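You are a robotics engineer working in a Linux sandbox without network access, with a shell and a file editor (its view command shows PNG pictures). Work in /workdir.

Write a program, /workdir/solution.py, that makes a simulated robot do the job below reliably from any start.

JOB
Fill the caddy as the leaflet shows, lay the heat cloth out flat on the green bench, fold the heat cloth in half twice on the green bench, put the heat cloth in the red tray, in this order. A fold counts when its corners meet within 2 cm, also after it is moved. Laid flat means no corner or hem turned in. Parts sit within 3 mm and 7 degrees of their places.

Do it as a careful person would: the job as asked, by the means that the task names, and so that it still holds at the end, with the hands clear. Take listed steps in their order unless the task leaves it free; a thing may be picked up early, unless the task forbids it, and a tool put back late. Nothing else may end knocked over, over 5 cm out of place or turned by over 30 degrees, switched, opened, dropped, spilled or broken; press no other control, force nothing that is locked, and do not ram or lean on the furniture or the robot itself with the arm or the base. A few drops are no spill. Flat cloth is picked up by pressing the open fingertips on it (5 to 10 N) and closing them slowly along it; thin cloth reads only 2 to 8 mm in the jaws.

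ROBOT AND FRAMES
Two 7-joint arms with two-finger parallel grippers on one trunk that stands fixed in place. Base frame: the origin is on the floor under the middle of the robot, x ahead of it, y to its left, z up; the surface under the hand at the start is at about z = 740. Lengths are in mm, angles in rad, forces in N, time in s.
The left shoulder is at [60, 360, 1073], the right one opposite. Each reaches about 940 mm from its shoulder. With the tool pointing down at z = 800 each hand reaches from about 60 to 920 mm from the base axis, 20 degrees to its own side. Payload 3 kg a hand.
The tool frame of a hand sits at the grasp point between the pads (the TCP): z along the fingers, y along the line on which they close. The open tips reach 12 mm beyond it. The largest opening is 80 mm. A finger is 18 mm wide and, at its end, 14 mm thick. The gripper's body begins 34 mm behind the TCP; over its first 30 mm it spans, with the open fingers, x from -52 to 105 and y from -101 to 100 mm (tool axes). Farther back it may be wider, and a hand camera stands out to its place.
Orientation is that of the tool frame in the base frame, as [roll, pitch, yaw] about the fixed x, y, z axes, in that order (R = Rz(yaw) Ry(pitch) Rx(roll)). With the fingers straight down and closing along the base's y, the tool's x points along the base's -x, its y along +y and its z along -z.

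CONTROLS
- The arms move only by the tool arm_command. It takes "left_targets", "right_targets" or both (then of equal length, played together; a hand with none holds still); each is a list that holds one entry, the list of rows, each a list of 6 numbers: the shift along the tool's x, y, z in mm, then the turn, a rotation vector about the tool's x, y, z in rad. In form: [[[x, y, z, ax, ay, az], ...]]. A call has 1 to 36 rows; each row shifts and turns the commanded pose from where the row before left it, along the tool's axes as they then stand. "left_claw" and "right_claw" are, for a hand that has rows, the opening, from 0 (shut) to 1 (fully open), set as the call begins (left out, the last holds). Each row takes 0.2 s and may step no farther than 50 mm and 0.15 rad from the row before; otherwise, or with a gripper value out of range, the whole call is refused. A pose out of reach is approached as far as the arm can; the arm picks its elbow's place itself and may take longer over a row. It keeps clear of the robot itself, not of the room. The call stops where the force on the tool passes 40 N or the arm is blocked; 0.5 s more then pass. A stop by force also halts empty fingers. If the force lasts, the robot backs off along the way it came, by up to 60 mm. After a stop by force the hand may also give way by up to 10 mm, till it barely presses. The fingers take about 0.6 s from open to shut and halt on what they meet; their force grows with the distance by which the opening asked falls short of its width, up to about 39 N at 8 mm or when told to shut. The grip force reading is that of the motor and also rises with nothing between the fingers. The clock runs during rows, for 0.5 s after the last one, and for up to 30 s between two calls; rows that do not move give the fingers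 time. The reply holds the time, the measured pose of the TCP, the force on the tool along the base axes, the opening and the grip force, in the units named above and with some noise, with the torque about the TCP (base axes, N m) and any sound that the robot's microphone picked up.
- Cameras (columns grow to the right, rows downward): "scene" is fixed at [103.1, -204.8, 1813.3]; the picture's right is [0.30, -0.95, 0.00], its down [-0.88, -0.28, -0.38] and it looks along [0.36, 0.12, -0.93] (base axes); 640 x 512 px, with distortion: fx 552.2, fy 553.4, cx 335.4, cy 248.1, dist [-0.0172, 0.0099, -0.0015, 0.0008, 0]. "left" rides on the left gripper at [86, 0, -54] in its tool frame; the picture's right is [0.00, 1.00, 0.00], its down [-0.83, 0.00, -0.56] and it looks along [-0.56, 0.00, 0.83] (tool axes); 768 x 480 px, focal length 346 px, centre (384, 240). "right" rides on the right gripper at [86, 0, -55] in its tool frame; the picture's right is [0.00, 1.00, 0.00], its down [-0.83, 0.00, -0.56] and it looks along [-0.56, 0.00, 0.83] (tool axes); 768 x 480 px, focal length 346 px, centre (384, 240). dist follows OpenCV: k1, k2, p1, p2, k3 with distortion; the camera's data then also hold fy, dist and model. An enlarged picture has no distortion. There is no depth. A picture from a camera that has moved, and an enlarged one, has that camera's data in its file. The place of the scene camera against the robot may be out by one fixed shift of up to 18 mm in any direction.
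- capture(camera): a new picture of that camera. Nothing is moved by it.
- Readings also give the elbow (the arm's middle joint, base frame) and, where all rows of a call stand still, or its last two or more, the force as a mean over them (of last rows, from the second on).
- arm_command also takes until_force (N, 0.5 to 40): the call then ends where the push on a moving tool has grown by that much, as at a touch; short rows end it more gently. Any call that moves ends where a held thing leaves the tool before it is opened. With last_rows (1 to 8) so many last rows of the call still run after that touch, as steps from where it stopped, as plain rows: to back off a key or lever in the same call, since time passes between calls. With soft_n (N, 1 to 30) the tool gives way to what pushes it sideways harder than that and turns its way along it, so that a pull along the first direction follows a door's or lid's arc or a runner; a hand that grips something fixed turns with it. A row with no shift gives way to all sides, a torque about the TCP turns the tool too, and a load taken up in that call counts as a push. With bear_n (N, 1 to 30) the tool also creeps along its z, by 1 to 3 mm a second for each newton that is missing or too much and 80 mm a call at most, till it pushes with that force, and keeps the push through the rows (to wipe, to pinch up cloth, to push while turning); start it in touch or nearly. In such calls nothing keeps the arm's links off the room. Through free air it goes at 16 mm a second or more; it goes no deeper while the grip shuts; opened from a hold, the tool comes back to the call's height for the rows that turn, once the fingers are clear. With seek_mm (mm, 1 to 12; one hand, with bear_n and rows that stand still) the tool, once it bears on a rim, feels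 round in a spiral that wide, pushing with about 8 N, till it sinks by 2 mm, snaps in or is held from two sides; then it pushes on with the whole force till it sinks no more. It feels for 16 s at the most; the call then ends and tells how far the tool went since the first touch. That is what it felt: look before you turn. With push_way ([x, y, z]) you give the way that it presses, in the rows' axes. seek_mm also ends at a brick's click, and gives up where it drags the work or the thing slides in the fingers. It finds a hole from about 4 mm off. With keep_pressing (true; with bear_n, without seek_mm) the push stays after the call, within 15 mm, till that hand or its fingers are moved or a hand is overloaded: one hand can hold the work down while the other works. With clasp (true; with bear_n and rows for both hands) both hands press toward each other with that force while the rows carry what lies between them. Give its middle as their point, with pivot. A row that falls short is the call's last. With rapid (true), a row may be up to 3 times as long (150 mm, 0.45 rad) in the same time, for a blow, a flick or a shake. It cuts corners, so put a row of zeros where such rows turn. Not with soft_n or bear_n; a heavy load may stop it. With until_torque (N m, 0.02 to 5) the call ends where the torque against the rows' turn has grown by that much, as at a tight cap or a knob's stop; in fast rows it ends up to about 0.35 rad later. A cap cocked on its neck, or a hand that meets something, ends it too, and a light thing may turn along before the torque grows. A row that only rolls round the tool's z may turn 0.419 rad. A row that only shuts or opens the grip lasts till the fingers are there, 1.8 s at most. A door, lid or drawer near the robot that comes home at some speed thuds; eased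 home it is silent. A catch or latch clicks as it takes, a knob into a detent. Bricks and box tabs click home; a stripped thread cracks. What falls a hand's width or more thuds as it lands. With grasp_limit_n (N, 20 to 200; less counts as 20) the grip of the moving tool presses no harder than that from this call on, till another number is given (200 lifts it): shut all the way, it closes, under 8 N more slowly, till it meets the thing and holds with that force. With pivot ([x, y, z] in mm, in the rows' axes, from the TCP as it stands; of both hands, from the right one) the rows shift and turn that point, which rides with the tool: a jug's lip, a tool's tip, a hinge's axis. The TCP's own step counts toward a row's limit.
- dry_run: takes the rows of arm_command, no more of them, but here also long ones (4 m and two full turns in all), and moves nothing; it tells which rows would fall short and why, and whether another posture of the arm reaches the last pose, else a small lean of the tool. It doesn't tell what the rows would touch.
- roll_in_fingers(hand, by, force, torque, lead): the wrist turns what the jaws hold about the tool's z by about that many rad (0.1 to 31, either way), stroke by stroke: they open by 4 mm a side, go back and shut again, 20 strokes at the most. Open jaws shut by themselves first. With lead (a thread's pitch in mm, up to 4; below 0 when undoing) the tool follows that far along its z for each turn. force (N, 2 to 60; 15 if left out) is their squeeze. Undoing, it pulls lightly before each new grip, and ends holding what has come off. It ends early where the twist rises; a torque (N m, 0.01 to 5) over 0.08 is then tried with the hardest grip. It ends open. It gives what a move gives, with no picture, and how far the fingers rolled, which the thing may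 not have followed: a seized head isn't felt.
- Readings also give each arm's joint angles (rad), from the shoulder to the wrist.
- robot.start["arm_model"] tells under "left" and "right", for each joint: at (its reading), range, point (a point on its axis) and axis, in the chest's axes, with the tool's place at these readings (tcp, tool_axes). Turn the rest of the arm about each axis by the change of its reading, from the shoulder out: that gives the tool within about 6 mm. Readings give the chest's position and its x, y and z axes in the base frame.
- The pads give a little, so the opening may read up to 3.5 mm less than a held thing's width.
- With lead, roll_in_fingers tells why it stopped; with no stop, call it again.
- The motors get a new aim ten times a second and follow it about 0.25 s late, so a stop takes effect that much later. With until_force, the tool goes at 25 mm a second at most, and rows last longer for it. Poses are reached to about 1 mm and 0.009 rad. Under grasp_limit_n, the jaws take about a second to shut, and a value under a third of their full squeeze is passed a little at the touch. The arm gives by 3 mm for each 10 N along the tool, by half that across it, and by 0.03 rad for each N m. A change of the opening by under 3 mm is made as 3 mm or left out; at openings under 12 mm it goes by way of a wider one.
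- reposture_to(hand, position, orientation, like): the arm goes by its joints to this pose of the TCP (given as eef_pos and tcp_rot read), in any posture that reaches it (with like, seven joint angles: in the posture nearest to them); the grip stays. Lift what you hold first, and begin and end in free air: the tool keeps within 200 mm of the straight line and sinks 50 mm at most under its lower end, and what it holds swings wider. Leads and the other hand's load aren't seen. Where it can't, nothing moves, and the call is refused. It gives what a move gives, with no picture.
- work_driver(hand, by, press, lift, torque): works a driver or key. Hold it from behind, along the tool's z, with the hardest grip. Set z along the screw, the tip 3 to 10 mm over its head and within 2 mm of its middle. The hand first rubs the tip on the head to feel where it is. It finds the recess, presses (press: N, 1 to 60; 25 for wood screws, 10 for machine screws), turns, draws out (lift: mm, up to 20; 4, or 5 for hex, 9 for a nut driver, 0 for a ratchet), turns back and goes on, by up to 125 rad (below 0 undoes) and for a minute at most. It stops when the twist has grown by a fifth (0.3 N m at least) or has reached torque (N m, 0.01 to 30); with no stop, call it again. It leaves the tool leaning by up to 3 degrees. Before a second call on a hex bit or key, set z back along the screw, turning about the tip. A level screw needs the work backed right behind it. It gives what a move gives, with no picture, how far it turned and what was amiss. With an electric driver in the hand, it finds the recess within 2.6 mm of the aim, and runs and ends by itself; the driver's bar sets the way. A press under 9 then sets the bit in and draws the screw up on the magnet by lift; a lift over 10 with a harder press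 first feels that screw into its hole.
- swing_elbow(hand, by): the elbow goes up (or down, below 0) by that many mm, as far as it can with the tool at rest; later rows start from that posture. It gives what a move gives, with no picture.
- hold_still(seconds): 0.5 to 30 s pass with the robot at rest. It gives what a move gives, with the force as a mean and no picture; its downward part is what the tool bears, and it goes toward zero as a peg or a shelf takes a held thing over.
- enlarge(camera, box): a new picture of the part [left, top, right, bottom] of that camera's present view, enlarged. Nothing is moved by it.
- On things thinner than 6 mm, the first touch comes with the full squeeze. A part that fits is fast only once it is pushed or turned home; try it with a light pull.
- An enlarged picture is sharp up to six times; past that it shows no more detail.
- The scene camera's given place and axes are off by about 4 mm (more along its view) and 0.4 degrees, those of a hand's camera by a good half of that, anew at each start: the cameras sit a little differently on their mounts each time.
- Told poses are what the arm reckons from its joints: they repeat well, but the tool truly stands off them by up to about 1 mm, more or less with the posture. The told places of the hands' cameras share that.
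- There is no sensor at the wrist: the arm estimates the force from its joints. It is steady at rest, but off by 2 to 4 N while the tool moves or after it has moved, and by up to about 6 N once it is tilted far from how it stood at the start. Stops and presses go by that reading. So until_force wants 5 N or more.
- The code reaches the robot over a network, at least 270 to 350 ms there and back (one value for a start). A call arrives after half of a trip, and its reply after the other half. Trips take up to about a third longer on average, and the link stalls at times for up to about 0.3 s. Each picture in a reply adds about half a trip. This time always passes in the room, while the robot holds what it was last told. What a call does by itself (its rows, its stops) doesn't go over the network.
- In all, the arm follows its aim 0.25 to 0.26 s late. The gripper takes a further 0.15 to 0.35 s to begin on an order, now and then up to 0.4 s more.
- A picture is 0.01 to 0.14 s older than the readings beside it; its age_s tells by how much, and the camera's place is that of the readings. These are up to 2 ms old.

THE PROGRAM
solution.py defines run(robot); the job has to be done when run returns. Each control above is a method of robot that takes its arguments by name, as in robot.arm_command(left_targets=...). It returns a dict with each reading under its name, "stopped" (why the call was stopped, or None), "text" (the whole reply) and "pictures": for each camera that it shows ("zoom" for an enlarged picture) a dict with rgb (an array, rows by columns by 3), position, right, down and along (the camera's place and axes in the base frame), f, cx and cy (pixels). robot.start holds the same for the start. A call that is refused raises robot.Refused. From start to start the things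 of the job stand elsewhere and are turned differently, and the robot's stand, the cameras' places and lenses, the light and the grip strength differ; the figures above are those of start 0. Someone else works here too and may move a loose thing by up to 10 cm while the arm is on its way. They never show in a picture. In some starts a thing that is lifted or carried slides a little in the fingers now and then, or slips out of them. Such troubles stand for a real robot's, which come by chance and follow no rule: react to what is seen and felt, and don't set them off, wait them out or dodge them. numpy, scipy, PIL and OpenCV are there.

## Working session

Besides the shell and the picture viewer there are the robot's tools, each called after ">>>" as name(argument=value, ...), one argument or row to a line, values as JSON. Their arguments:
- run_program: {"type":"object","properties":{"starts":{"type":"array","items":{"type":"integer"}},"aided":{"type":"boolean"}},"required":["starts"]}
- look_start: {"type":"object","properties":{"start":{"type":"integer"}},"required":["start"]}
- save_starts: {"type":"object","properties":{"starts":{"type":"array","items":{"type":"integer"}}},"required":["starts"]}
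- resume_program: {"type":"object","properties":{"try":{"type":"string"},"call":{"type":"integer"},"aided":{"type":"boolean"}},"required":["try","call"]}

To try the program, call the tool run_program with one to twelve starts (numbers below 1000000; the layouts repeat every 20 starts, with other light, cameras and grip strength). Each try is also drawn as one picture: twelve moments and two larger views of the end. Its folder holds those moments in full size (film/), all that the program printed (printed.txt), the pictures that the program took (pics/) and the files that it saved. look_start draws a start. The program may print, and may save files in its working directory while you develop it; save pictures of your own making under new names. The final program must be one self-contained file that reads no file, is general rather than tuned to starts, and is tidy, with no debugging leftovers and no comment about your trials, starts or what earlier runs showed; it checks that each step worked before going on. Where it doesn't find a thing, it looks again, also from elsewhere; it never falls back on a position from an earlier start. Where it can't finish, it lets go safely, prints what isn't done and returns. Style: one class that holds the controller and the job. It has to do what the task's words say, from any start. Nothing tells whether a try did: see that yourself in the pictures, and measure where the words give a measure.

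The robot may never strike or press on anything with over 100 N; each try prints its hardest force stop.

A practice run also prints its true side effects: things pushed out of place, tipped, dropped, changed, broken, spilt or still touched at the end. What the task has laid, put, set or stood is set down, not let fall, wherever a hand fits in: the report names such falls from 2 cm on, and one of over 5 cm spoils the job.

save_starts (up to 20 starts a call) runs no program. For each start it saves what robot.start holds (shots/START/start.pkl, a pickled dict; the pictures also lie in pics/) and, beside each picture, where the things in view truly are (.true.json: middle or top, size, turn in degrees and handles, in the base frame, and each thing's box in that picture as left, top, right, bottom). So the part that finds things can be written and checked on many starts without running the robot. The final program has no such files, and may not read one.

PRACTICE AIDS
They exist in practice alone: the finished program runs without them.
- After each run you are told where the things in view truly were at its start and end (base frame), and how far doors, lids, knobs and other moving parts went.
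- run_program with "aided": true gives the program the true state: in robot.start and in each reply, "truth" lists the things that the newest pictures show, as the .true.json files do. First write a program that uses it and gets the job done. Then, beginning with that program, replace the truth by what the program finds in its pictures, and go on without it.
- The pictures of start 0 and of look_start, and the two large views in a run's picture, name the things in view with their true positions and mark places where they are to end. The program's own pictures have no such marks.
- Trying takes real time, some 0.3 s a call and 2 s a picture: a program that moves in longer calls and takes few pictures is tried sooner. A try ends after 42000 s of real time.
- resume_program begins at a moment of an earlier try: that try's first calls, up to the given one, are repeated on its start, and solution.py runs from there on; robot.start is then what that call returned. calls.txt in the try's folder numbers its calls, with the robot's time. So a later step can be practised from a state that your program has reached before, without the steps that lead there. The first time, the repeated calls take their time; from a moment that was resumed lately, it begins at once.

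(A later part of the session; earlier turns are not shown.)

```bash
cd /workdir && cat src/35_cloth_plans.py
```

```text
# ---------------------------------------------------------------- planning for the cloth
# A pinch has a place, an opening, and the direction along which it raises a ridge of cloth.

FINGERTIP = np.array([0.0, 0.0, 12.0])
HANG = 1120.0   # height from which the cloth hangs free
INSET = 15.0    # how far from a side of the cloth the fingers take it
STAND = 160.0   # x of the front of the robot's own stand


def hem_pinch(cloth, hold, side):
    """The pinch that takes a hold by its hem ahead (side 1) or back (-1). It is worth more on flat cloth.

    One fingertip stands on the bench, and the other draws the hem up against it.
    """
    hem = hold.hems[int(side < 0)]
    inward = across(hem) * side
    place = hold.place + hem * (hold.angle < 125) * (INSET + max(90 - hold.angle, 0) / 3)
    edge = (cloth.outline - place) @ np.transpose([hem, inward])
    place = place + inward * (15 + 22 * hold.deep + edge[(np.abs(edge) < (11, 6)).all(1), 1].min(initial=0))
    under = place + grid((-7, -7), (8, 30), 7).reshape(-1, 2) @ [hem, inward]
    heights = np.where(value_at(cloth, cloth.mask, under) > 0.5, value_at(cloth, cloth.heights, under), 25)
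    return Record(place=place, along=bearing(hem), opening=39, roll=0.0 if hold.deep else 2.0 * side, kind='corner' if hold.angle < 125 else 'hem',
                  worth=hold.worth * np.interp(np.percentile(heights, 70), (5, 12, 25), (1, 0.7, 0.3)))


def hand_points(pose):
    """Points on the bulky parts of a hand."""
    body = [(x, y, -z) for x in (-27, 27) for y in range(-100, 101, 25) for z in (35, 100)]
    rest = [(x, 0, -z) for x in (-52, 106) for z in (48, 100)] + [(*point, -180) for point in ring(58, 12)[0]]
    return pose[:3] + orientation(pose).apply(body + rest)


def hands_apart(rows):
    """Whether the hands keep clear of each other in each row of their poses."""
    return all(clearance(one, 80, hand_points(other))[0] > 18 for row in rows for one, other in combinations(row, 2))


def bench_poses(hand, place, yaw, roll, opening, points, liked=0.0):
    """The poses with the fingertips on the bench that are in reach and clear, with their costs.

    The best, with room and near the pitch that is liked, come first.
    """
    poses = np.array([
        pose_with(FINGERTIP, at(place, BENCH + np.abs(np.sin(np.radians([pitch, roll]))) @ (9, opening / 2 + 12)),
                  tool_pose(place, 0, yaw, pitch, roll)) for pitch in (0, -8, 8, -16, 16, -24, 24, 32)])
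    poses = poses[np.maximum(strain(hand, poses), strain(hand, raised(poses, 900))) < 0]
    rooms = clearance(poses, opening, points[norm(points[:, :2] - place) < 300], closing=True) if len(poses) else []
    return sorted(((pose, 0.25 * abs(pose[4] - liked) + 0.7 * max(15 - room, 0))
                   for pose, room in zip(poses, rooms) if room > 5), key=lambda each: each[1])


def bench_pose(*arguments):
    """The best of these poses, or None, with its cost."""
    return next(iter(bench_poses(*arguments)), (None, np.inf))


def air_pose(hand, place, height, yaw, wish=(0, 0)):
    """A pose in the air, with its pitch and roll as near to a wish as the arm's reach allows."""
    leans = sorted(product(range(-40, 41, 10), repeat=2), key=lambda lean: np.hypot(*lean))
    poses = np.array([tool_pose(place, height, yaw, *np.add(wish, lean)) for lean in leans])
    return poses[np.maximum(strain(hand, poses), 0).argmin()]


def room_along(path, opening, points):
    """How near the hand comes to any of the points on its way through the poses."""
    return clearance(np.linspace(path[:-1], path[1:], 8).reshape(-1, 6), opening, points).min()


def laying_path(hand, place, yaw, back, height, points, pitch=0.0):
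    """The slanting way on which a hand lays hanging cloth down at a place, or None if it has no room."""
    for end, _ in bench_poses(hand, place, yaw, 0, 40, points, pitch):
        path = np.array([air_pose(hand, place + back * share, 765 + (height - 765) * share, yaw, end[4:])
                         for share in (1, 0.75, 0.5, 0.25)]
                        + [end + np.r_[10 * unit(back), 13, 0, 0, 0], end + (0, 0, 5, 0, 0, 0)])
        if room_along(np.vstack([path, raised(end, 900)]), 36, points) > 10:
            return path
    return None


def facing(station):
    """The poses of hands that face each other at a station: (x, y, height, direction, distance).

    When they are close together, their wrists lean apart.
    """
    x, y, height, angle, span = station
    lean = (np.interp(span, (170, 260), (-12, 0)), 0)
    return {hand: air_pose(hand, (x, y) - heading(angle + yaw) * span / 2, height, angle + yaw, lean)
            for hand, yaw in OUTWARD.items()}


def station_of(poses):
    left, right = poses['left'], poses['right']
    return np.r_[(left + right)[:3] / 2, wrap(bearing(left - right) - 90), norm((left - right)[:2])]


def swinging_paths(poses, stations):
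    """The ways of both hands from their poses through stations. They come to face each other by the first."""
    stations = np.vstack([station_of(poses), stations])
    paths = {hand: [pose] for hand, pose in poses.items()}
    for index, (start, end) in enumerate(zip(stations, stations[1:])):
        count = int(max(norm(end[:3] - start[:3]) / 90, abs(end[3] - start[3]) / 15)) + 1
        for share in np.arange(1, count + 1) / count:
            for hand, pose in facing(start + (end - start) * share).items():
                if index == 0:
                    pose[3:] += (1 - share) * (poses[hand] - facing(start)[hand])[3:]
                paths[hand].append(pose)
    return {hand: np.array(path) for hand, path in paths.items()}


def lifting_paths(poses, square):
    """The ways on which one or both hands lift the cloth from their pinches, till it hangs over the work square."""
    poses = {hand: raised(pose, max(pose[2], 860)) for hand, pose in poses.items()}
    if len(poses) == 1:
        return {hand: np.array([pose, air_pose(hand, (pose[:2] + square[:2]) / 2, 1100, pose[3]),
                                air_pose(hand, square[:2], 1200, square[2])]) for hand, pose in poses.items()}
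    *middle, _, angle, span = station_of(poses)
    span = min(span, max(span - 20, 150))
    return swinging_paths(poses, [(*(middle + square[:2]) / 2, 1050, angle, span), (*square[:2], HANG, square[2], span)])


def pinch_plans(pinches, points):
    """Ways to make one or two pinches, best first: the pose of each hand, its pinch, and a cost."""
    plans = []
    for hands in (['left', 'right'], ['right', 'left']):
        held = dict(zip(hands, pinches))
        if len(held) == 2 and unit(held['left'].place - held['right'].place)[1] < -0.1:
            continue
        options = []
        for hand, pinch in held.items():
            other = held.get(OTHER[hand])
            line = bearing(other.place - pinch.place) if other else pinch.along
            natural = OUTWARD[hand] + wrap(line - OUTWARD[hand]) + wrap(pinch.along - line)
            options.append([
                [(pose, cost + 0.08 * abs(turn) * bool(other) + 4 * (wrap(line - OUTWARD[hand] + 20) / 90) ** 2)
                 for pose, cost in bench_poses(hand, pinch.place, natural + turn, pinch.roll * (-1 if turn else 1),
                                               pinch.opening, points)] for turn in (0, -180, 180)])
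        for leans in product(*options):
            for choice in sorted(product(*leans), key=lambda choice: sum(cost for _, cost in choice)):
                poses, costs = zip(*choice)
                if len(poses) == 1 or clearance(poses[0], 80, hand_points(poses[1]))[0] > 20:
                    plans.append(Record(poses=dict(zip(hands, poses)), pinches=held, cost=sum(costs)))
                    break
    return sorted(plans, key=lambda plan: plan.cost)


def spreading_plans(cloth, holds, square, points):
    """Ways to take the cloth by two holds that seem to be on one hem, or else by one hold, best first."""
    firsts, seconds = ([(hold, hem_pinch(cloth, hold, side)) for hold in holds] for side in (1, -1))
    choices = [(pinch.worth - 1, [pinch]) for _, pinch in firsts + seconds]
    for (first, one), (second, other) in product(firsts, seconds):
        hem, span = (second.along - first.along) % (2.0 * len(cloth.outline)), norm(second.place - first.place)
        if hem < CLOTH + 50 and norm(other.place - one.place) > 135:
            choices.append((one.worth + other.worth + np.interp(hem / span, (1.3, 1.8), (0.8, 0)) - (first.vain and second.vain)
                            + np.interp(span, (150, 230, 305, 318, 342, 360), (0, 0.2, 0.25, 0.45, 0.45, -0.4)), [one, other]))
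    choices.sort(key=lambda choice: -choice[0])
    for first in range(0, len(choices), 8):
        plans = [(plan.cost - 70 * worth, plan) for worth, pinches in choices[first:first + 8]
                 for plan in pinch_plans(pinches, points)[:3]]
        for _, plan in sorted(plans, key=lambda each: each[0])[:6]:
            yield Record(**vars(plan), paths=lifting_paths(plan.poses, square))


def pat(ahead, rise):
    """Stations (ahead, rise) at which shut fingertips come down gently to a rise and stay there a while."""
    return [(ahead, rise + more) for more in (2, 1.1, 0.4, 0, 0, 0)]


def track(place, way, stations):
    """The points, with their heights over the bench, of stations (ahead, rise) from a place on."""
    return np.array([np.r_[place + way * ahead, rise] for ahead, rise in stations])


def stroking(flaw):
    """The track of shut fingertips that opens what is turned in on top: a light stroke that lingers on its crease."""
    creases = [spot for spot in (-24, -15, -6, 3, 12) if min(flaw.lack, 20) - 30 < spot < flaw.lack - 3]
    pats = [station for spot in creases for station in pat(spot, 1.4) + [(spot, 3.4)]]
    return track(flaw.place, flaw.way, [(-flaw.lack - 30, 3.4)] + pats + [(flaw.lack + 14, 3.4)])


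def pressing(flaw):
    """The track of shut fingertips that draws out a tent or a pleat, which would roll under if stroked.

    The ridge of a tent is first pressed inward and down.
    """
    if flaw.lack >= 20:
        return track(flaw.place, flaw.way, [(-20, 12)] + pat(-20, 0.5) + [(min(flaw.lack, 40) - 18, 0.5)])
    ridge, height = min(1.2 * flaw.lack - 18, 0), max(flaw.height, 8)
    return track(flaw.place, flaw.way, [(ridge, height + 6), (ridge - 1, height), (0.3 * ridge - 12, 0.55 * height)]
                 + pat(-17, 0.7) + [(flaw.lack * share - 17, 0.9) for share in (0.25, 0.5, 0.75, 1, 1, 1)])


def rubbing_plans(cloth, spots, way, points):
    """Ways to lead shut fingertips along a track, best first. Where it can, the other hand pins an open cloth."""
    inside = cloth.cells[grown(cloth.mask, -20)]
    pins = [(inside[norm(inside - spots[0, :2] + turned(way, turn) * distance).argmin()], abs(turn) / 5)
            for turn, distance in product((0, -35, 35), (170, 230)) if cloth.share > 0.7]
    plans = []
    for pin, cost in pins + [(None, 100)]:
        tips = [Record(place=spot, along=bearing(way * side), opening=0, roll=0.0, kind='rub')
                for spot, side in ((spots[-1, :2], -1), (pin, 1)) if spot is not None]
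        for plan in pinch_plans(tips, points)[:3]:
            plan.hand, *others = plan.poses
            plan.track = plan.poses[plan.hand] + np.pad(spots - at(spots[-1], 0), ((0, 0), (0, 3)))
            start = plan.poses[plan.hand] = plan.track[0] + (0, 0, 1.2, 0, 0, 0)
            plan.cost += cost
            if clearance(start, 0, points)[0] > 5 and all(
                    clearance(start, 0, hand_points(plan.poses[other]))[0] > 20 for other in others):
                plans.append(plan)
    return sorted(plans, key=lambda plan: plan.cost)


def halving_paths(poses, place):
    """Each hand's way to lift the cloth, lay it at a pose, and press the new crease forward and flat.

    The way down is shallow at first, so that the hems trail, and then drags the layers no more.
    """
    stations = [(-240, 196), (-240, 171), (-82, 110), (-38, 60), (-7, 20), (0, 7),
                (2, 26), (4, 18), (11, 13), (16, 8), (19, 2), (19, 2), (19, 2), (19, 9)]
    left, right = poses['left'], poses['right']
    middle, turn = (left + right)[:2] / 2, wrap(place[2] + 90 - bearing(left - right), 180)
    return {hand: np.array([pose + (0, 0, 196, 0, 0, 0)] + [
        np.r_[placed((65 + ahead, 0), place) + turned(pose[:2] - middle, turn), pose[2:] + (rise, turn, 0, 0)]
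        for ahead, rise in stations]) for hand, pose in poses.items()}


def ridge_pinch(middle, inward):
    """The pinch that raises a ridge square to a hem."""
    return Record(place=middle + inward * INSET, along=bearing(inward), kind='fold', opening=45, roll=0.0)


def halving_plans(middles, room_at, points):
    """Ways to pinch both ends of a middle line of the flat cloth and lay it folded at a place, best first."""
    area = np.vstack([ring(1.0, 40, square=True)[0], (0, 0)]) * (CLOTH / 4 + 45, CLOTH / 2) - (45, 0)
    plans = [plan for ends in (middles[::2], middles[1::2])
             for plan in pinch_plans([ridge_pinch(end, unit(other - end)) for end, other in (ends, ends[::-1])], points)]
    for plan in sorted(plans, key=lambda plan: plan.cost):
        facing_angle = bearing(plan.poses['left'] - plan.poses['right']) - 90
        angles = facing_angle + np.add.outer((0, -20, 20, -45, 45, -70, 70, 90), (0, 180)).ravel()
        ways = ((place, halving_paths(plan.poses, place)) for place in resting_places(room_at, area, angles, (500, -70)))
        free = ((place, paths) for place, paths in ways if all(
            strain(hand, path).max() < 0 and room_along(path[2:7], 40, points) > 10 for hand, path in paths.items()))
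        for place, paths in islice(free, 4):
            turn = wrap(place[2] - facing_angle, 180)
            yield Record(**vars(plan), place=place, paths=paths, turn=turn, below=place[2] - turn)


def drawing_tracks(front, narrow, tray, room_at):
    """Tracks (x, y, rise, turn) that draw a hanging cloth up over the bench's front edge, best first.

    Where the gap between bench and stand is narrow, they sway on the way down, so that no layer stays on an edge.
    They go on across the bench, and turn right till the cloth that trails behind points at the tray.
    """
    start, skew, radius, tracks = max(front - 60, (front + STAND) / 2), -55, 183, []
    sways = np.multiply((30, 30, 10, -30, 10, -20, 20, -20, 20, -20, 15, 0), narrow)
    descent = [*zip(start + sways, (265, 228, 204, 194, 175, 160, 145, 130, 115, 100, 80, 31)),
               (start + 15, 16), (front + 20, 16), (front + 140, 16)]
    for (beside, turn), run in product(((400, 70), (370, 70), (345, 65), (330, 60), (315, 55), (300, 50)), (325, 295, 265)):
        lane, turns = tray[1] + beside, np.linspace(0, -turn, 8)
        arc = (front + run, lane) + radius * across(heading(skew + turns) - heading(skew))
        track = np.vstack([[(x, lane, rise, 0) for x, rise in descent],
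                           np.column_stack([arc, 16 + 0 * turns, turns]), np.r_[arc[-1] + heading(-turn) * 12, 12, -turn]])
        room = room_at(grid((front + 40, lane), (front + 260, lane + 125), 20)).min()
        tracks.append((max(10 - room, 0) - 0.05 * beside - 0.5 * turn - 0.3 * run, track))
    return sorted(tracks, key=lambda each: each[0])


def slanted(path, aside):
    """The right hand's way along such a track, changed so that it comes over the edge from so far to the right.

    With the new crease ahead, the outer layer is drawn taut and forms no pleat.
    """
    paths = np.repeat(path[None], 17, 0)
    paths[:, :14, 1] -= aside
    paths[:, :15, 1] += np.linspace(0, aside, 17)[:, None]
    return paths[np.argmin([max(strain('right', each).max(), 0) for each in paths])]


def drawing(track, yaw, side, lean):
    """The poses of a hand along a track, those that then bend up a fin, and those that lift the cloth again instead.

    The new crease faces a twist to the left of the way. The hand turns to that, which bends its held end up.
    """
    end, angle, twist = track[-1, :2], track[-1, 3], 45 * side * np.sin(np.radians(yaw))
    lay = np.array([pose_with(FINGERTIP, at(place, BENCH + rise), tool_pose(place, 0, yaw + turn, (45 - lean) * side))
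                    for *place, rise, turn in track])
    bend = np.array([pose_with(FINGERTIP, at(end + heading(angle + twist) * ahead, BENCH + rise),
                               lay[-1] + np.r_[0, 0, 0, twist, -45 * side, 0] * share)
                     for ahead, rise, share in ((0, 11.4, 0.25), (0, 10.4, 0.5), (0, 9.4, 0.75), (0, 8.4, 1), (-3, 7.4, 1))])
    relift = lay[-1] + [np.r_[heading(angle) * -60, 118, 0, 0, 0], np.r_[heading(angle) * -150, 253, 0, 0, 0]]
    return Record(lay=lay, bend=bend, relift=relift, twist=twist, place=np.r_[end - heading(angle) * 88, angle])


def quartering_plans(middle, inward, tracks, narrow, points):
    """Ways for the right hand to take a halved cloth by the middle of its crease and lead it along a track, best first.

    The hand begins with a lean away from the cloth, and turns by 45 degrees as it rises. So the cloth hangs flat,
    folded again, with all its corners lowest. Drawn over an edge, its layers stay taut and do not shift on each other.
    """
    spot, plans = middle + inward * 17, []
    for lean, side, turns in product((22, 11, 33, 0), (1, -1), (-360, 0, 360)):
        pinch = pose_with(FINGERTIP, at(spot, BENCH + 3.4), tool_pose(spot, 0, bearing(inward * side) + turns, -lean * side))
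        lift = pinch + [np.r_[inward * 30, 120, 0, 10 * side, 0], np.r_[inward * 140, 265, 0, 45 * side, 0]]
        if strain('right', np.vstack([pinch, raised(pinch, 900), lift])).max() > 0 or clearance(pinch, 42, points)[0] < 8:
            continue
        for (cost, track), yaw in product(tracks, (-90, 90)):
            way = drawing(track, yaw, side, lean)
            path = np.vstack([lift, way.lay, way.bend])
            slack = -strain('right', np.vstack([pinch, path, way.relift])).max()
            cost += abs(yaw - pinch[3]) / 20 + 2 * abs(lean - 22) - min(slack, 60) / 2 - way.twist * (1 if narrow else 0.1)
            if slack > 0:
                plans.append(Record(**vars(way), lift=lift, poses={'right': pinch}, paths={'right': path}, cost=cost,
                                    pinches={'right': Record(place=spot, along=bearing(inward), opening=42)}))
    return (plan for plan in sorted(plans, key=lambda plan: plan.cost)
            if room_along(np.vstack([plan.lay[12:], plan.bend[1::3], plan.relift]), 30, points) > 10)


def stowing_path(grip, angle, tray):
    """The way on which a hand draws the folded cloth, whose diagonal has an angle, square into the tray.

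    The cloth trails like a cart, and the hand turns with it. It never hangs, so its layers stay together.
    """
    knots = np.repeat(grip[:2] + grid((-240, -240), (241, 241), 20).reshape(-1, 2), 4, 0)
    corners = tray[2] + np.resize([-135, -45, 45, 135], len(knots))
    shares = np.linspace(0, 1, 21)[:, None, None]
    points = (1 - shares) ** 2 * grip[:2] + 2 * shares * (1 - shares) * knots + shares ** 2 * (tray[:2] + heading(corners) * 80)
    steps, turns, skews = np.diff(points, axis=0), [0 * corners], []
    for step in steps:
        skews.append(wrap(bearing(step.T) - angle - turns[-1]))
        turns.append(turns[-1] + np.degrees(np.sin(np.radians(skews[-1])) * norm(step) / 150))
    rises = np.minimum(3 + norm(points - grip[:2]), 60)
    paths = grip + np.dstack([points - grip[:2], rises, turns, 0 * points])
    costs = (np.abs(wrap(angle + turns[-1] - corners)) + 0.15 * np.abs(skews).max(0) + 0.02 * norm(steps).sum(0)
             + np.maximum(strain('right', paths.reshape(-1, 6)), 0).reshape(rises.shape).max(0))
    path = paths[1:, costs.argmin()]
    return np.vstack([path, path[-1] + np.r_[heading(corners[costs.argmin()]) * 22, -54, 0, 0, 0]])


def stowing_plans(foot, outward, angle, tray):
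    """Ways for the right hand to take the folded cloth by a fin, and to draw it into the tray, best first."""
    plans = []
    for turn in range(-450, 451, 180):
        grip = tool_pose(foot, BENCH + 17.5, bearing(outward) + turn)
        start, path = grip + np.r_[outward * 12, -1.5, 0, 0, 0], stowing_path(grip, angle, tray)
        if clearance(start, 36, tray_points(tray))[0] > 2:
            plans.append(Record(poses={'right': start}, paths={'right': path}, grip=grip,
                                pinches={'right': Record(place=foot, along=bearing(outward) + 90, opening=36)},
                                cost=strain('right', path).max() + 0.3 * np.abs(path[:, 3] - 45).max()))
    return sorted(plans, key=lambda plan: plan.cost)[:2]


def resting_places(room_at, area, angles, wish):
    """Poses near a wish at which the points of an area have room, best first; early angles are liked better."""
    centres = grid((310, -330), (800, 200), 20).reshape(-1, 2)
    found = []
    for rank, angle in enumerate(angles):
        room = room_at(centres[:, None] + turned(area, angle)).min(1)
        costs = 0.1 * norm(centres - wish) + 2 * rank + np.interp(room, (-200, 15, 35, 70), (700, 40, 8, 0))
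        found += [(cost, np.append(centre, angle)) for cost, centre in zip(costs, centres)]
    return [pose for _, pose in sorted(found, key=lambda each: each[0])[:250]]


def work_square(room_at, points):
    """The pose at which the spread cloth has most room while both hands reach its corners."""
    centres = grid((330, -330), (800, 200), 10).reshape(-1, 2)
    area = np.vstack([ring(1.0, 56, square=True)[0], grid((-1, -1), (1.1, 1.1), 0.4).reshape(-1, 2)]) * CLOTH / 2
    spots = {hand: np.array([(-1, y), (1, y)]) * (CLOTH / 2 - INSET) for hand, y in (('left', 1), ('right', -1))}
    found = []
    for angle in range(-30, 31, 5):
        room = room_at(centres[:, None] + turned(area, angle)).min(1)
        cost = 0.2 * abs(angle) + np.interp(room, (-200, 15, 35, 70), (700, 25, 5, 0))
        for hand, corners in spots.items():
            level = norm(centres[:, None] + turned(corners, angle) - SHOULDERS[hand][:2])
            cost += 0.15 * np.maximum(level.max(1) - 680, 0) + 0.15 * np.maximum(350 - level.min(1), 0)
        found += [(cost[index], np.append(centres[index], angle)) for index in np.argsort(cost)[:40]]

    def full_cost(candidate):
        cost, pose = candidate
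        return cost + sum(min(bench_pose(hand, place, OUTWARD[hand] + pose[2], 0, 40, points)[1], 40)
                          for hand, corners in spots.items() for place in placed(corners, pose))

    return min(sorted(found, key=lambda candidate: candidate[0])[:200], key=full_cost)[1]
```

```bash
cd /workdir && cat src/60_cloth.py
```

```text
    # ------------------------------------------------------------ handling the cloth

    def free_room(self, cells):
        """How far places are from the things on the bench and from its edge."""
        return np.minimum(self.room_at(cells), -gap(self.bench, cells))

    def spot_cloth(self):
        """The rough place of the cloth, from wide views."""
        cells = grid((150, -700), (1000, 700), 5)
        views = [self.look_from(place, 1230) for place in ((520, 150), (520, -80))]
        for view, thing in product(views, self.things()):
            hide(view, thing)
        mask = largest(heap(views, cells) & (gap(self.bench, cells) < -10))
        return cells[mask].mean(0) if mask.any() else self.tray[:2]

    def see_tray(self):
        """Measure the tray's place again, with the right camera."""
        views = [self.look_from(self.tray[:2] + shift, 1230, hand='right') for shift in ((30, 250), (30, 0))]
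        self.cameras['right'].cast = views[0].cast = views[1].cast = colour_cast(views)
        self.tray = find_tray(views, find_bench(views))

    def align_camera(self, hand):
        """Correct the place of a hand's camera, by looking down at the bench both ways round."""
        place = (SHOULDERS[hand][:2] + (420, 0)) * (1, 0.45)
        yaw = bearing(place - SHOULDERS[hand][:2])
        views = [self.look_from(place, 1230, 34, yaw + turn, hand=hand) for turn in (90, -90)]
        shift = mounting_shift(views, grid(place - 300, place + 300, 1.5))
        self.note('aligned', hand, shift)
        self.cameras[hand].error[:2] += shift

    def viewer(self, place):
        """The hand whose camera looks best at a place."""
        return 'left' if norm(place - self.tray[:2]) > 170 else 'right'

    def see_cloth(self, place):
        """The cloth from three places above it. Follows it if it is not where it was expected."""
        for _ in range(4):
            hand = self.viewer(place)
            yaw = LOOKING[hand]
            views = [self.look_from(place + turned(offset, yaw), 1230, pitch, yaw, at(place, BENCH), 255, hand)
                     for *offset, pitch in ((150, -115, 46), (150, 115, 46), (20, 0, 34))]
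            for view, thing in product(views, self.things()):
                hide(view, thing)
            cells = grid(place - 260, place + 260, 1.25)
            cloth = find_cloth(views, cells, gap(self.bench, cells) < -3)
            self.note('cloth', cloth and (cloth.centre, cloth.share))
            if cloth is None:
                place = self.spot_cloth()
                continue
            cloth.views = views
            middle = (cloth.outline.min(0) + cloth.outline.max(0)) / 2
            if norm(middle - place) < 20 or norm(cloth.outline - place).max() < 250:
                break
            place = middle
        if cloth is None:
            raise Unfinished('the cloth was not found')
        return cloth

    def has_cloth(self, hand):
        return 0.9 < self.width(hand) < 13

    def approach(self, plans):
        """Bring the open hands over the pinches of the first plan that the arms can follow.

        Gives that plan, with the hands' way back.
        """
        for hand in SHOULDERS:
            self.park(hand)
        for plan in plans:
            paths = {hand: self.way(hand, self.pose(hand), raised(pose, 880), 960) for hand, pose in plan.poses.items()}
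            rows, onward = self.steps(paths, 40), getattr(plan, 'paths', plan.poses)
            if hands_apart(rows) and self.can_follow(
                    {hand: np.vstack([paths[hand], pose, onward[hand]]) for hand, pose in plan.poses.items()}):
                plan.back = dict(zip(paths, self.steps(paths, 48)[::-1].swapaxes(0, 1)))
                if self.move(paths, opening={hand: pinch.opening for hand, pinch in plan.pinches.items()}, rest=1):
                    return plan
                for hand in SHOULDERS:
                    self.park(hand)
        return None

    def touch(self, poses, heights):
        """Lower hands over the cloth's heights to their poses on the bench, the last bit slowly."""
        def above(rises):
            return {hand: [pose + (0, 0, rise, 0, 0, 0) for rise in rises(hand)] for hand, pose in poses.items()}

        if not self.move(above(lambda hand: [8 + heights[hand]]), step=15):
            return False
        self.move(above(lambda hand: [4, 2.8, 1.8, 0.8, 0, -0.6, -1.2]), step=4, until_force=25)
        return True

    def pinch(self, poses, heights, force=7):
        """Raise a ridge of cloth between the pressed fingertips, ease off and shut them on it.

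        Gives the hands that then hold it.
        """
        if not self.touch(poses, heights):
            return []
        self.grip(poses, None, rows=3, bear_n=force)
        pressed = {hand: self.pose(hand) for hand in poses}
        self.grip(poses, np.clip(0.42 * min(map(self.width, poses)), 14, 20), rows=2, bear_n=force)
        rise = 2.0 if self.readings['stopped'] else 2 + 0.3 * force  # a stop takes the give out of the arms
        self.move({hand: pose + (0, 0, rise, 0, 0, 0) for hand, pose in pressed.items()}, step=4, rest=2)
        self.shut(poses)
        return [hand for hand in poses if self.has_cloth(hand)]

    def shut(self, hands):
        """Shut the fingers. Those that halt with little force get a new start."""
        for last in (False, False, True):
            self.grip(hands, 0, rows=2)
            self.note('pinch', [(h, self.pose(h)[2].round(1), self.width(h), self.readings[h + '_finger_force']) for h in hands])
            hands = [hand for hand in hands if self.readings[hand + '_finger_force'] < 9]
            if last or not hands:
                break
            self.grip(hands, 13, rows=2)

    def undo_pinch(self, poses, opening):
        """Open the fingers and lift them a little. A ridge that they held is drawn flat again."""
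        holding = {hand: pose for hand, pose in poses.items() if self.has_cloth(hand)}
        if holding:
            self.grip(holding, 14, rows=2)
            self.touch(holding, dict.fromkeys(holding, 0))
            self.grip(holding, None, rows=3, bear_n=7)
            self.grip(holding, opening, rows=2, bear_n=7)
        self.move({hand: self.pose(hand) + (0, 0, 20, 0, 0, 0) for hand in poses}, step=6)
        self.grip(poses, opening, rows=3)

    def release(self, hands, opening=36):
        """Let go of the cloth and rise from it slowly."""
        self.grip(hands, opening, rows=2)
        self.rise(hands)

    def rise(self, hands):
        self.move({hand: [self.pose(hand) + (0, 0, 15, 0, 0, 0)] for hand in hands}, step=5)
        self.move({hand: [raised(self.pose(hand), 900)] for hand in hands}, step=22)

    def lift_cloth(self, paths):
        """Lift the cloth along the paths, slowly at first. False if it was lost or the way was barred."""
        return (self.move({hand: path[0] for hand, path in paths.items()}, step=22)
                and self.move({hand: path[1:] for hand, path in paths.items()}, rest=1)
                and all(map(self.has_cloth, paths)))

    def lay_with_both(self, way, flip):
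        """Stretch the cloth that hangs from both hands, and lay it on the work square along a way (1 or -1)."""
        def swing(place, height, span):
            return swinging_paths(self.poses(), [(*place, height, turn, span)])

        middle, turn = self.square[:2], self.square[2]
        loose = self.move(swing(middle, HANG, CLOTH - 2 * INSET + 8), step=2.5, until_force=6)
        span = station_of(self.poses())[4] - (0 if loose else 12)
        self.note('taut', span, [(self.width(h), self.force(h)) for h in SHOULDERS])
        if not all(map(self.has_cloth, SHOULDERS)):
            return
        hem = across(heading(turn)) * np.linspace(-CLOTH / 2, CLOTH / 2, 11)[:, None]
        for side, reach, aside in product((way, -way), range(125 if flip else 147, 0, -12), (0, -20)):
            ahead = heading(turn) * side
            end = placed((reach * side, aside), self.square)
            run = next((run for run in range(380, 330, -10) if self.room_at(end - ahead * run + hem).min() > 5), 330)
            start = swing(end - ahead * run, HANG - 15, span)
            paths = {hand: laying_path(hand, pose[:2], pose[3], -ahead * run, 1075, self.obstacles(), pose[4] * (span < 260))
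                     for hand, pose in facing((*end, 900, turn, span)).items()}
            if all(path is not None for path in paths.values()) and self.can_follow(
                    {hand: np.vstack([start[hand], path]) for hand, path in paths.items()}):
                self.note('lay', side, reach, run, aside)
                if self.move(start, step=30):
                    self.lay(paths)
                return

    def lay(self, paths):
        """Let the hanging cloth come to rest at the start of the paths, lay it down along them, and let go."""
        if (self.move({hand: path[0] for hand, path in paths.items()}, step=30, rest=3)
                and self.move({hand: path[1:-1] for hand, path in paths.items()})):
            self.move({hand: path[-1] for hand, path in paths.items()}, step=10)
            self.note('laid', [self.width(h) for h in paths])
            self.release(list(paths))

    def lay_with_one(self, hand):
        """Lift the cloth by one point and lay it across the work square. If that fails, let it sink there."""
        self.park(OTHER[hand])
        self.lift_cloth(lifting_paths({hand: self.pose(hand)}, self.square))
        middle, angles = self.square[:2], self.square[2] + np.array([45, -45, 20, -20, 0]) * (1 if hand == 'left' else -1)
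        paths = (laying_path(hand, middle + heading(angle) * reach, angle, -400 * heading(angle), 1200, self.obstacles())
                 for reach in range(190, 0, -30) for angle in angles)
        for path in islice((path for path in paths if path is not None and self.can_follow({hand: path})), 1):
            self.lay({hand: path})
        if self.has_cloth(hand):
            self.note('SINK')
            self.travel(hand, air_pose(hand, middle, BENCH + 50, self.pose(hand)[3]), 1000)
            self.release([hand])

    def put_cloth_down(self):
        """If the cloth is still held, lay it out with one hand."""
        holding = list(filter(self.has_cloth, SHOULDERS))
        if holding:
            self.grip(holding, 0, rows=2)
            self.grip([OTHER[holding[-1]]], 50, rows=2)
            self.lay_with_one(holding[-1])

    def rub(self, cloth, spots, way):
        """Lead shut fingertips along a track over the cloth."""
        plan = self.approach(rubbing_plans(cloth, spots, way, self.obstacles()))
        if plan is None:
            return
        self.show(cloth, plan, 'rub')
        if self.touch(plan.poses, dict.fromkeys(plan.poses, 4)):
            self.move({plan.hand: plan.track}, step=4, until_force=25)
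            self.note('rubstop', self.readings['stopped'])
        self.rise(plan.poses)
        self.move(plan.back)
        self.note('rubbed', self.truth())

    def relay(self, cloth, holds, flip=False):
        """Take the cloth by one or two of its holds and lay it out, turned over if asked.

        Gives the pinches by which it was held, or None if it was left as it lay, since one missed.
        """
        for hold in holds:
            hold.worth *= 0.6 ** sum(norm(hold.place - spot) < 45 for spot in self.avoided)
            hold.vain = cloth.share < 0.7 and any(norm(hold.place - spot) < 55 for spot in self.released)
        plan = self.approach(spreading_plans(cloth, holds, self.square, self.obstacles()))
        if plan is None:
            raise Unfinished('the cloth is out of reach')
        self.show(cloth, plan, ('FLIP ' if flip else '') + ' '.join(f'{p.kind[:2]}{p.worth:.1f}' for h, p in sorted(plan.pinches.items())))
        self.note('kinds', {hand: pinch.kind for hand, pinch in plan.pinches.items()})
        hands = self.pinch(plan.poses, {hand: 0.6 * height_near(cloth, pose[:2], 25) for hand, pose in plan.poses.items()})
        if len(hands) < len(plan.poses) and not (hands and len(self.avoided) > 3):
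            self.avoided += [pinch.place for hand, pinch in plan.pinches.items() if hand not in hands]
            self.undo_pinch(plan.poses, 36)
            self.rise(plan.poses)
            self.move(plan.back)
            return None
        if len(hands) == 2 and self.lift_cloth(plan.paths):
            *middle, _, angle, _ = station_of(plan.poses)
            self.lay_with_both(1 if ((middle - cloth.centre) @ heading(angle) > 0) != flip else -1, flip)
        self.put_cloth_down()
        self.released = [self.pose(hand)[:2] for hand in hands]
        self.avoided = [self.pose(hand)[:2] for hand in hands if plan.pinches[hand].kind == 'hem']
        return plan.pinches

    def unfold(self, place, spread):
        """Open a fold that went wrong and lies at a pose, by the top layer.

        It is taken farthest from the crease, or at most a spread nearer.
        """
        self.make_room()
        cloth = self.see_cloth(place[:2])
        holds = find_holds(cloth, deep=True)
        depths = [hold.place @ heading(place[2]) + 15 * (hold.angle > 125) for hold in holds]
        with suppress(Unfinished):
            self.relay(cloth, [hold for hold, depth in zip(holds, depths) if depth < min(depths) + spread])

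    def spread_cloth(self):
        """Lay the cloth out and rub it smooth till it lies flat.

        It is held by ever better holds, and at last by two corners. Where that opens nothing, two layers may
        have been held, and the next holds are deep. A flaw is pressed and stroked in turn. What stays after that
        is turned in underneath; for that the cloth is laid the other side up.
        """
        def tries(flaw):
            return [old for old in rubbed if norm(flaw.place - old.place) < 30 and flaw.way @ old.way > 0.3
                    and max(flaw.lack, flaw.height) > 0.7 * max(old.lack, old.height)]

        place, rubbed, hung, share, flip = self.spot_cloth(), [], 0, 0, False
        for _ in range(80):
            cloth = self.see_cloth(place)
            place, flaws = cloth.centre, find_flaws(cloth)
            self.note('flaws', is_flat(cloth), [(f.place.round(), round(f.lack), round(f.height), round(f.thickness), 'T' * bool(f.tent), len(tries(f))) for f in flaws])
            lack = max((flaw.lack for flaw in flaws), default=0)
            nearly = cloth.share > 0.8 and lack < 75
            flat = is_flat(cloth) and lack < 13 and all(flaw.height < 25 for flaw in flaws)
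            due = [flaw for flaw in flaws if len(tries(flaw)) < (1 if flat or flaw.lack < 5 else 3 if flaw.height > 11 else 2)]
            if nearly and due and len(rubbed) < 12 and (hung or lack < 20):
                flaw = min(due, key=lambda flaw: len(tries(flaw)))
                flaw.stroked = not tries(flaw)[-1].stroked if tries(flaw) else flip or not flaw.tent
                self.rub(cloth, stroking(flaw) if flaw.stroked else pressing(flaw), flaw.way)
                rubbed.append(flaw)
            elif flat:
                self.show(cloth, None, 'FLAT')
                return cloth
            else:
                flip = nearly and hung > 0 and (hung > 1 or lack < 30 or max(flaws, key=lambda flaw: flaw.lack).height < 12)
                deep = abs(cloth.share - share) < 0.04 and share < 0.7
                pinches = self.relay(cloth, find_holds(cloth, deep), flip)
                if pinches:
                    wide = len(pinches) == 2 and norm(pinches['left'].place - pinches['right'].place) > 265
                    place, rubbed, hung = self.square[:2], [], 1 if flip else hung + (wide and not deep or nearly)
                    share = 0 if deep else cloth.share
        raise Unfinished('the cloth could not be laid flat')
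```

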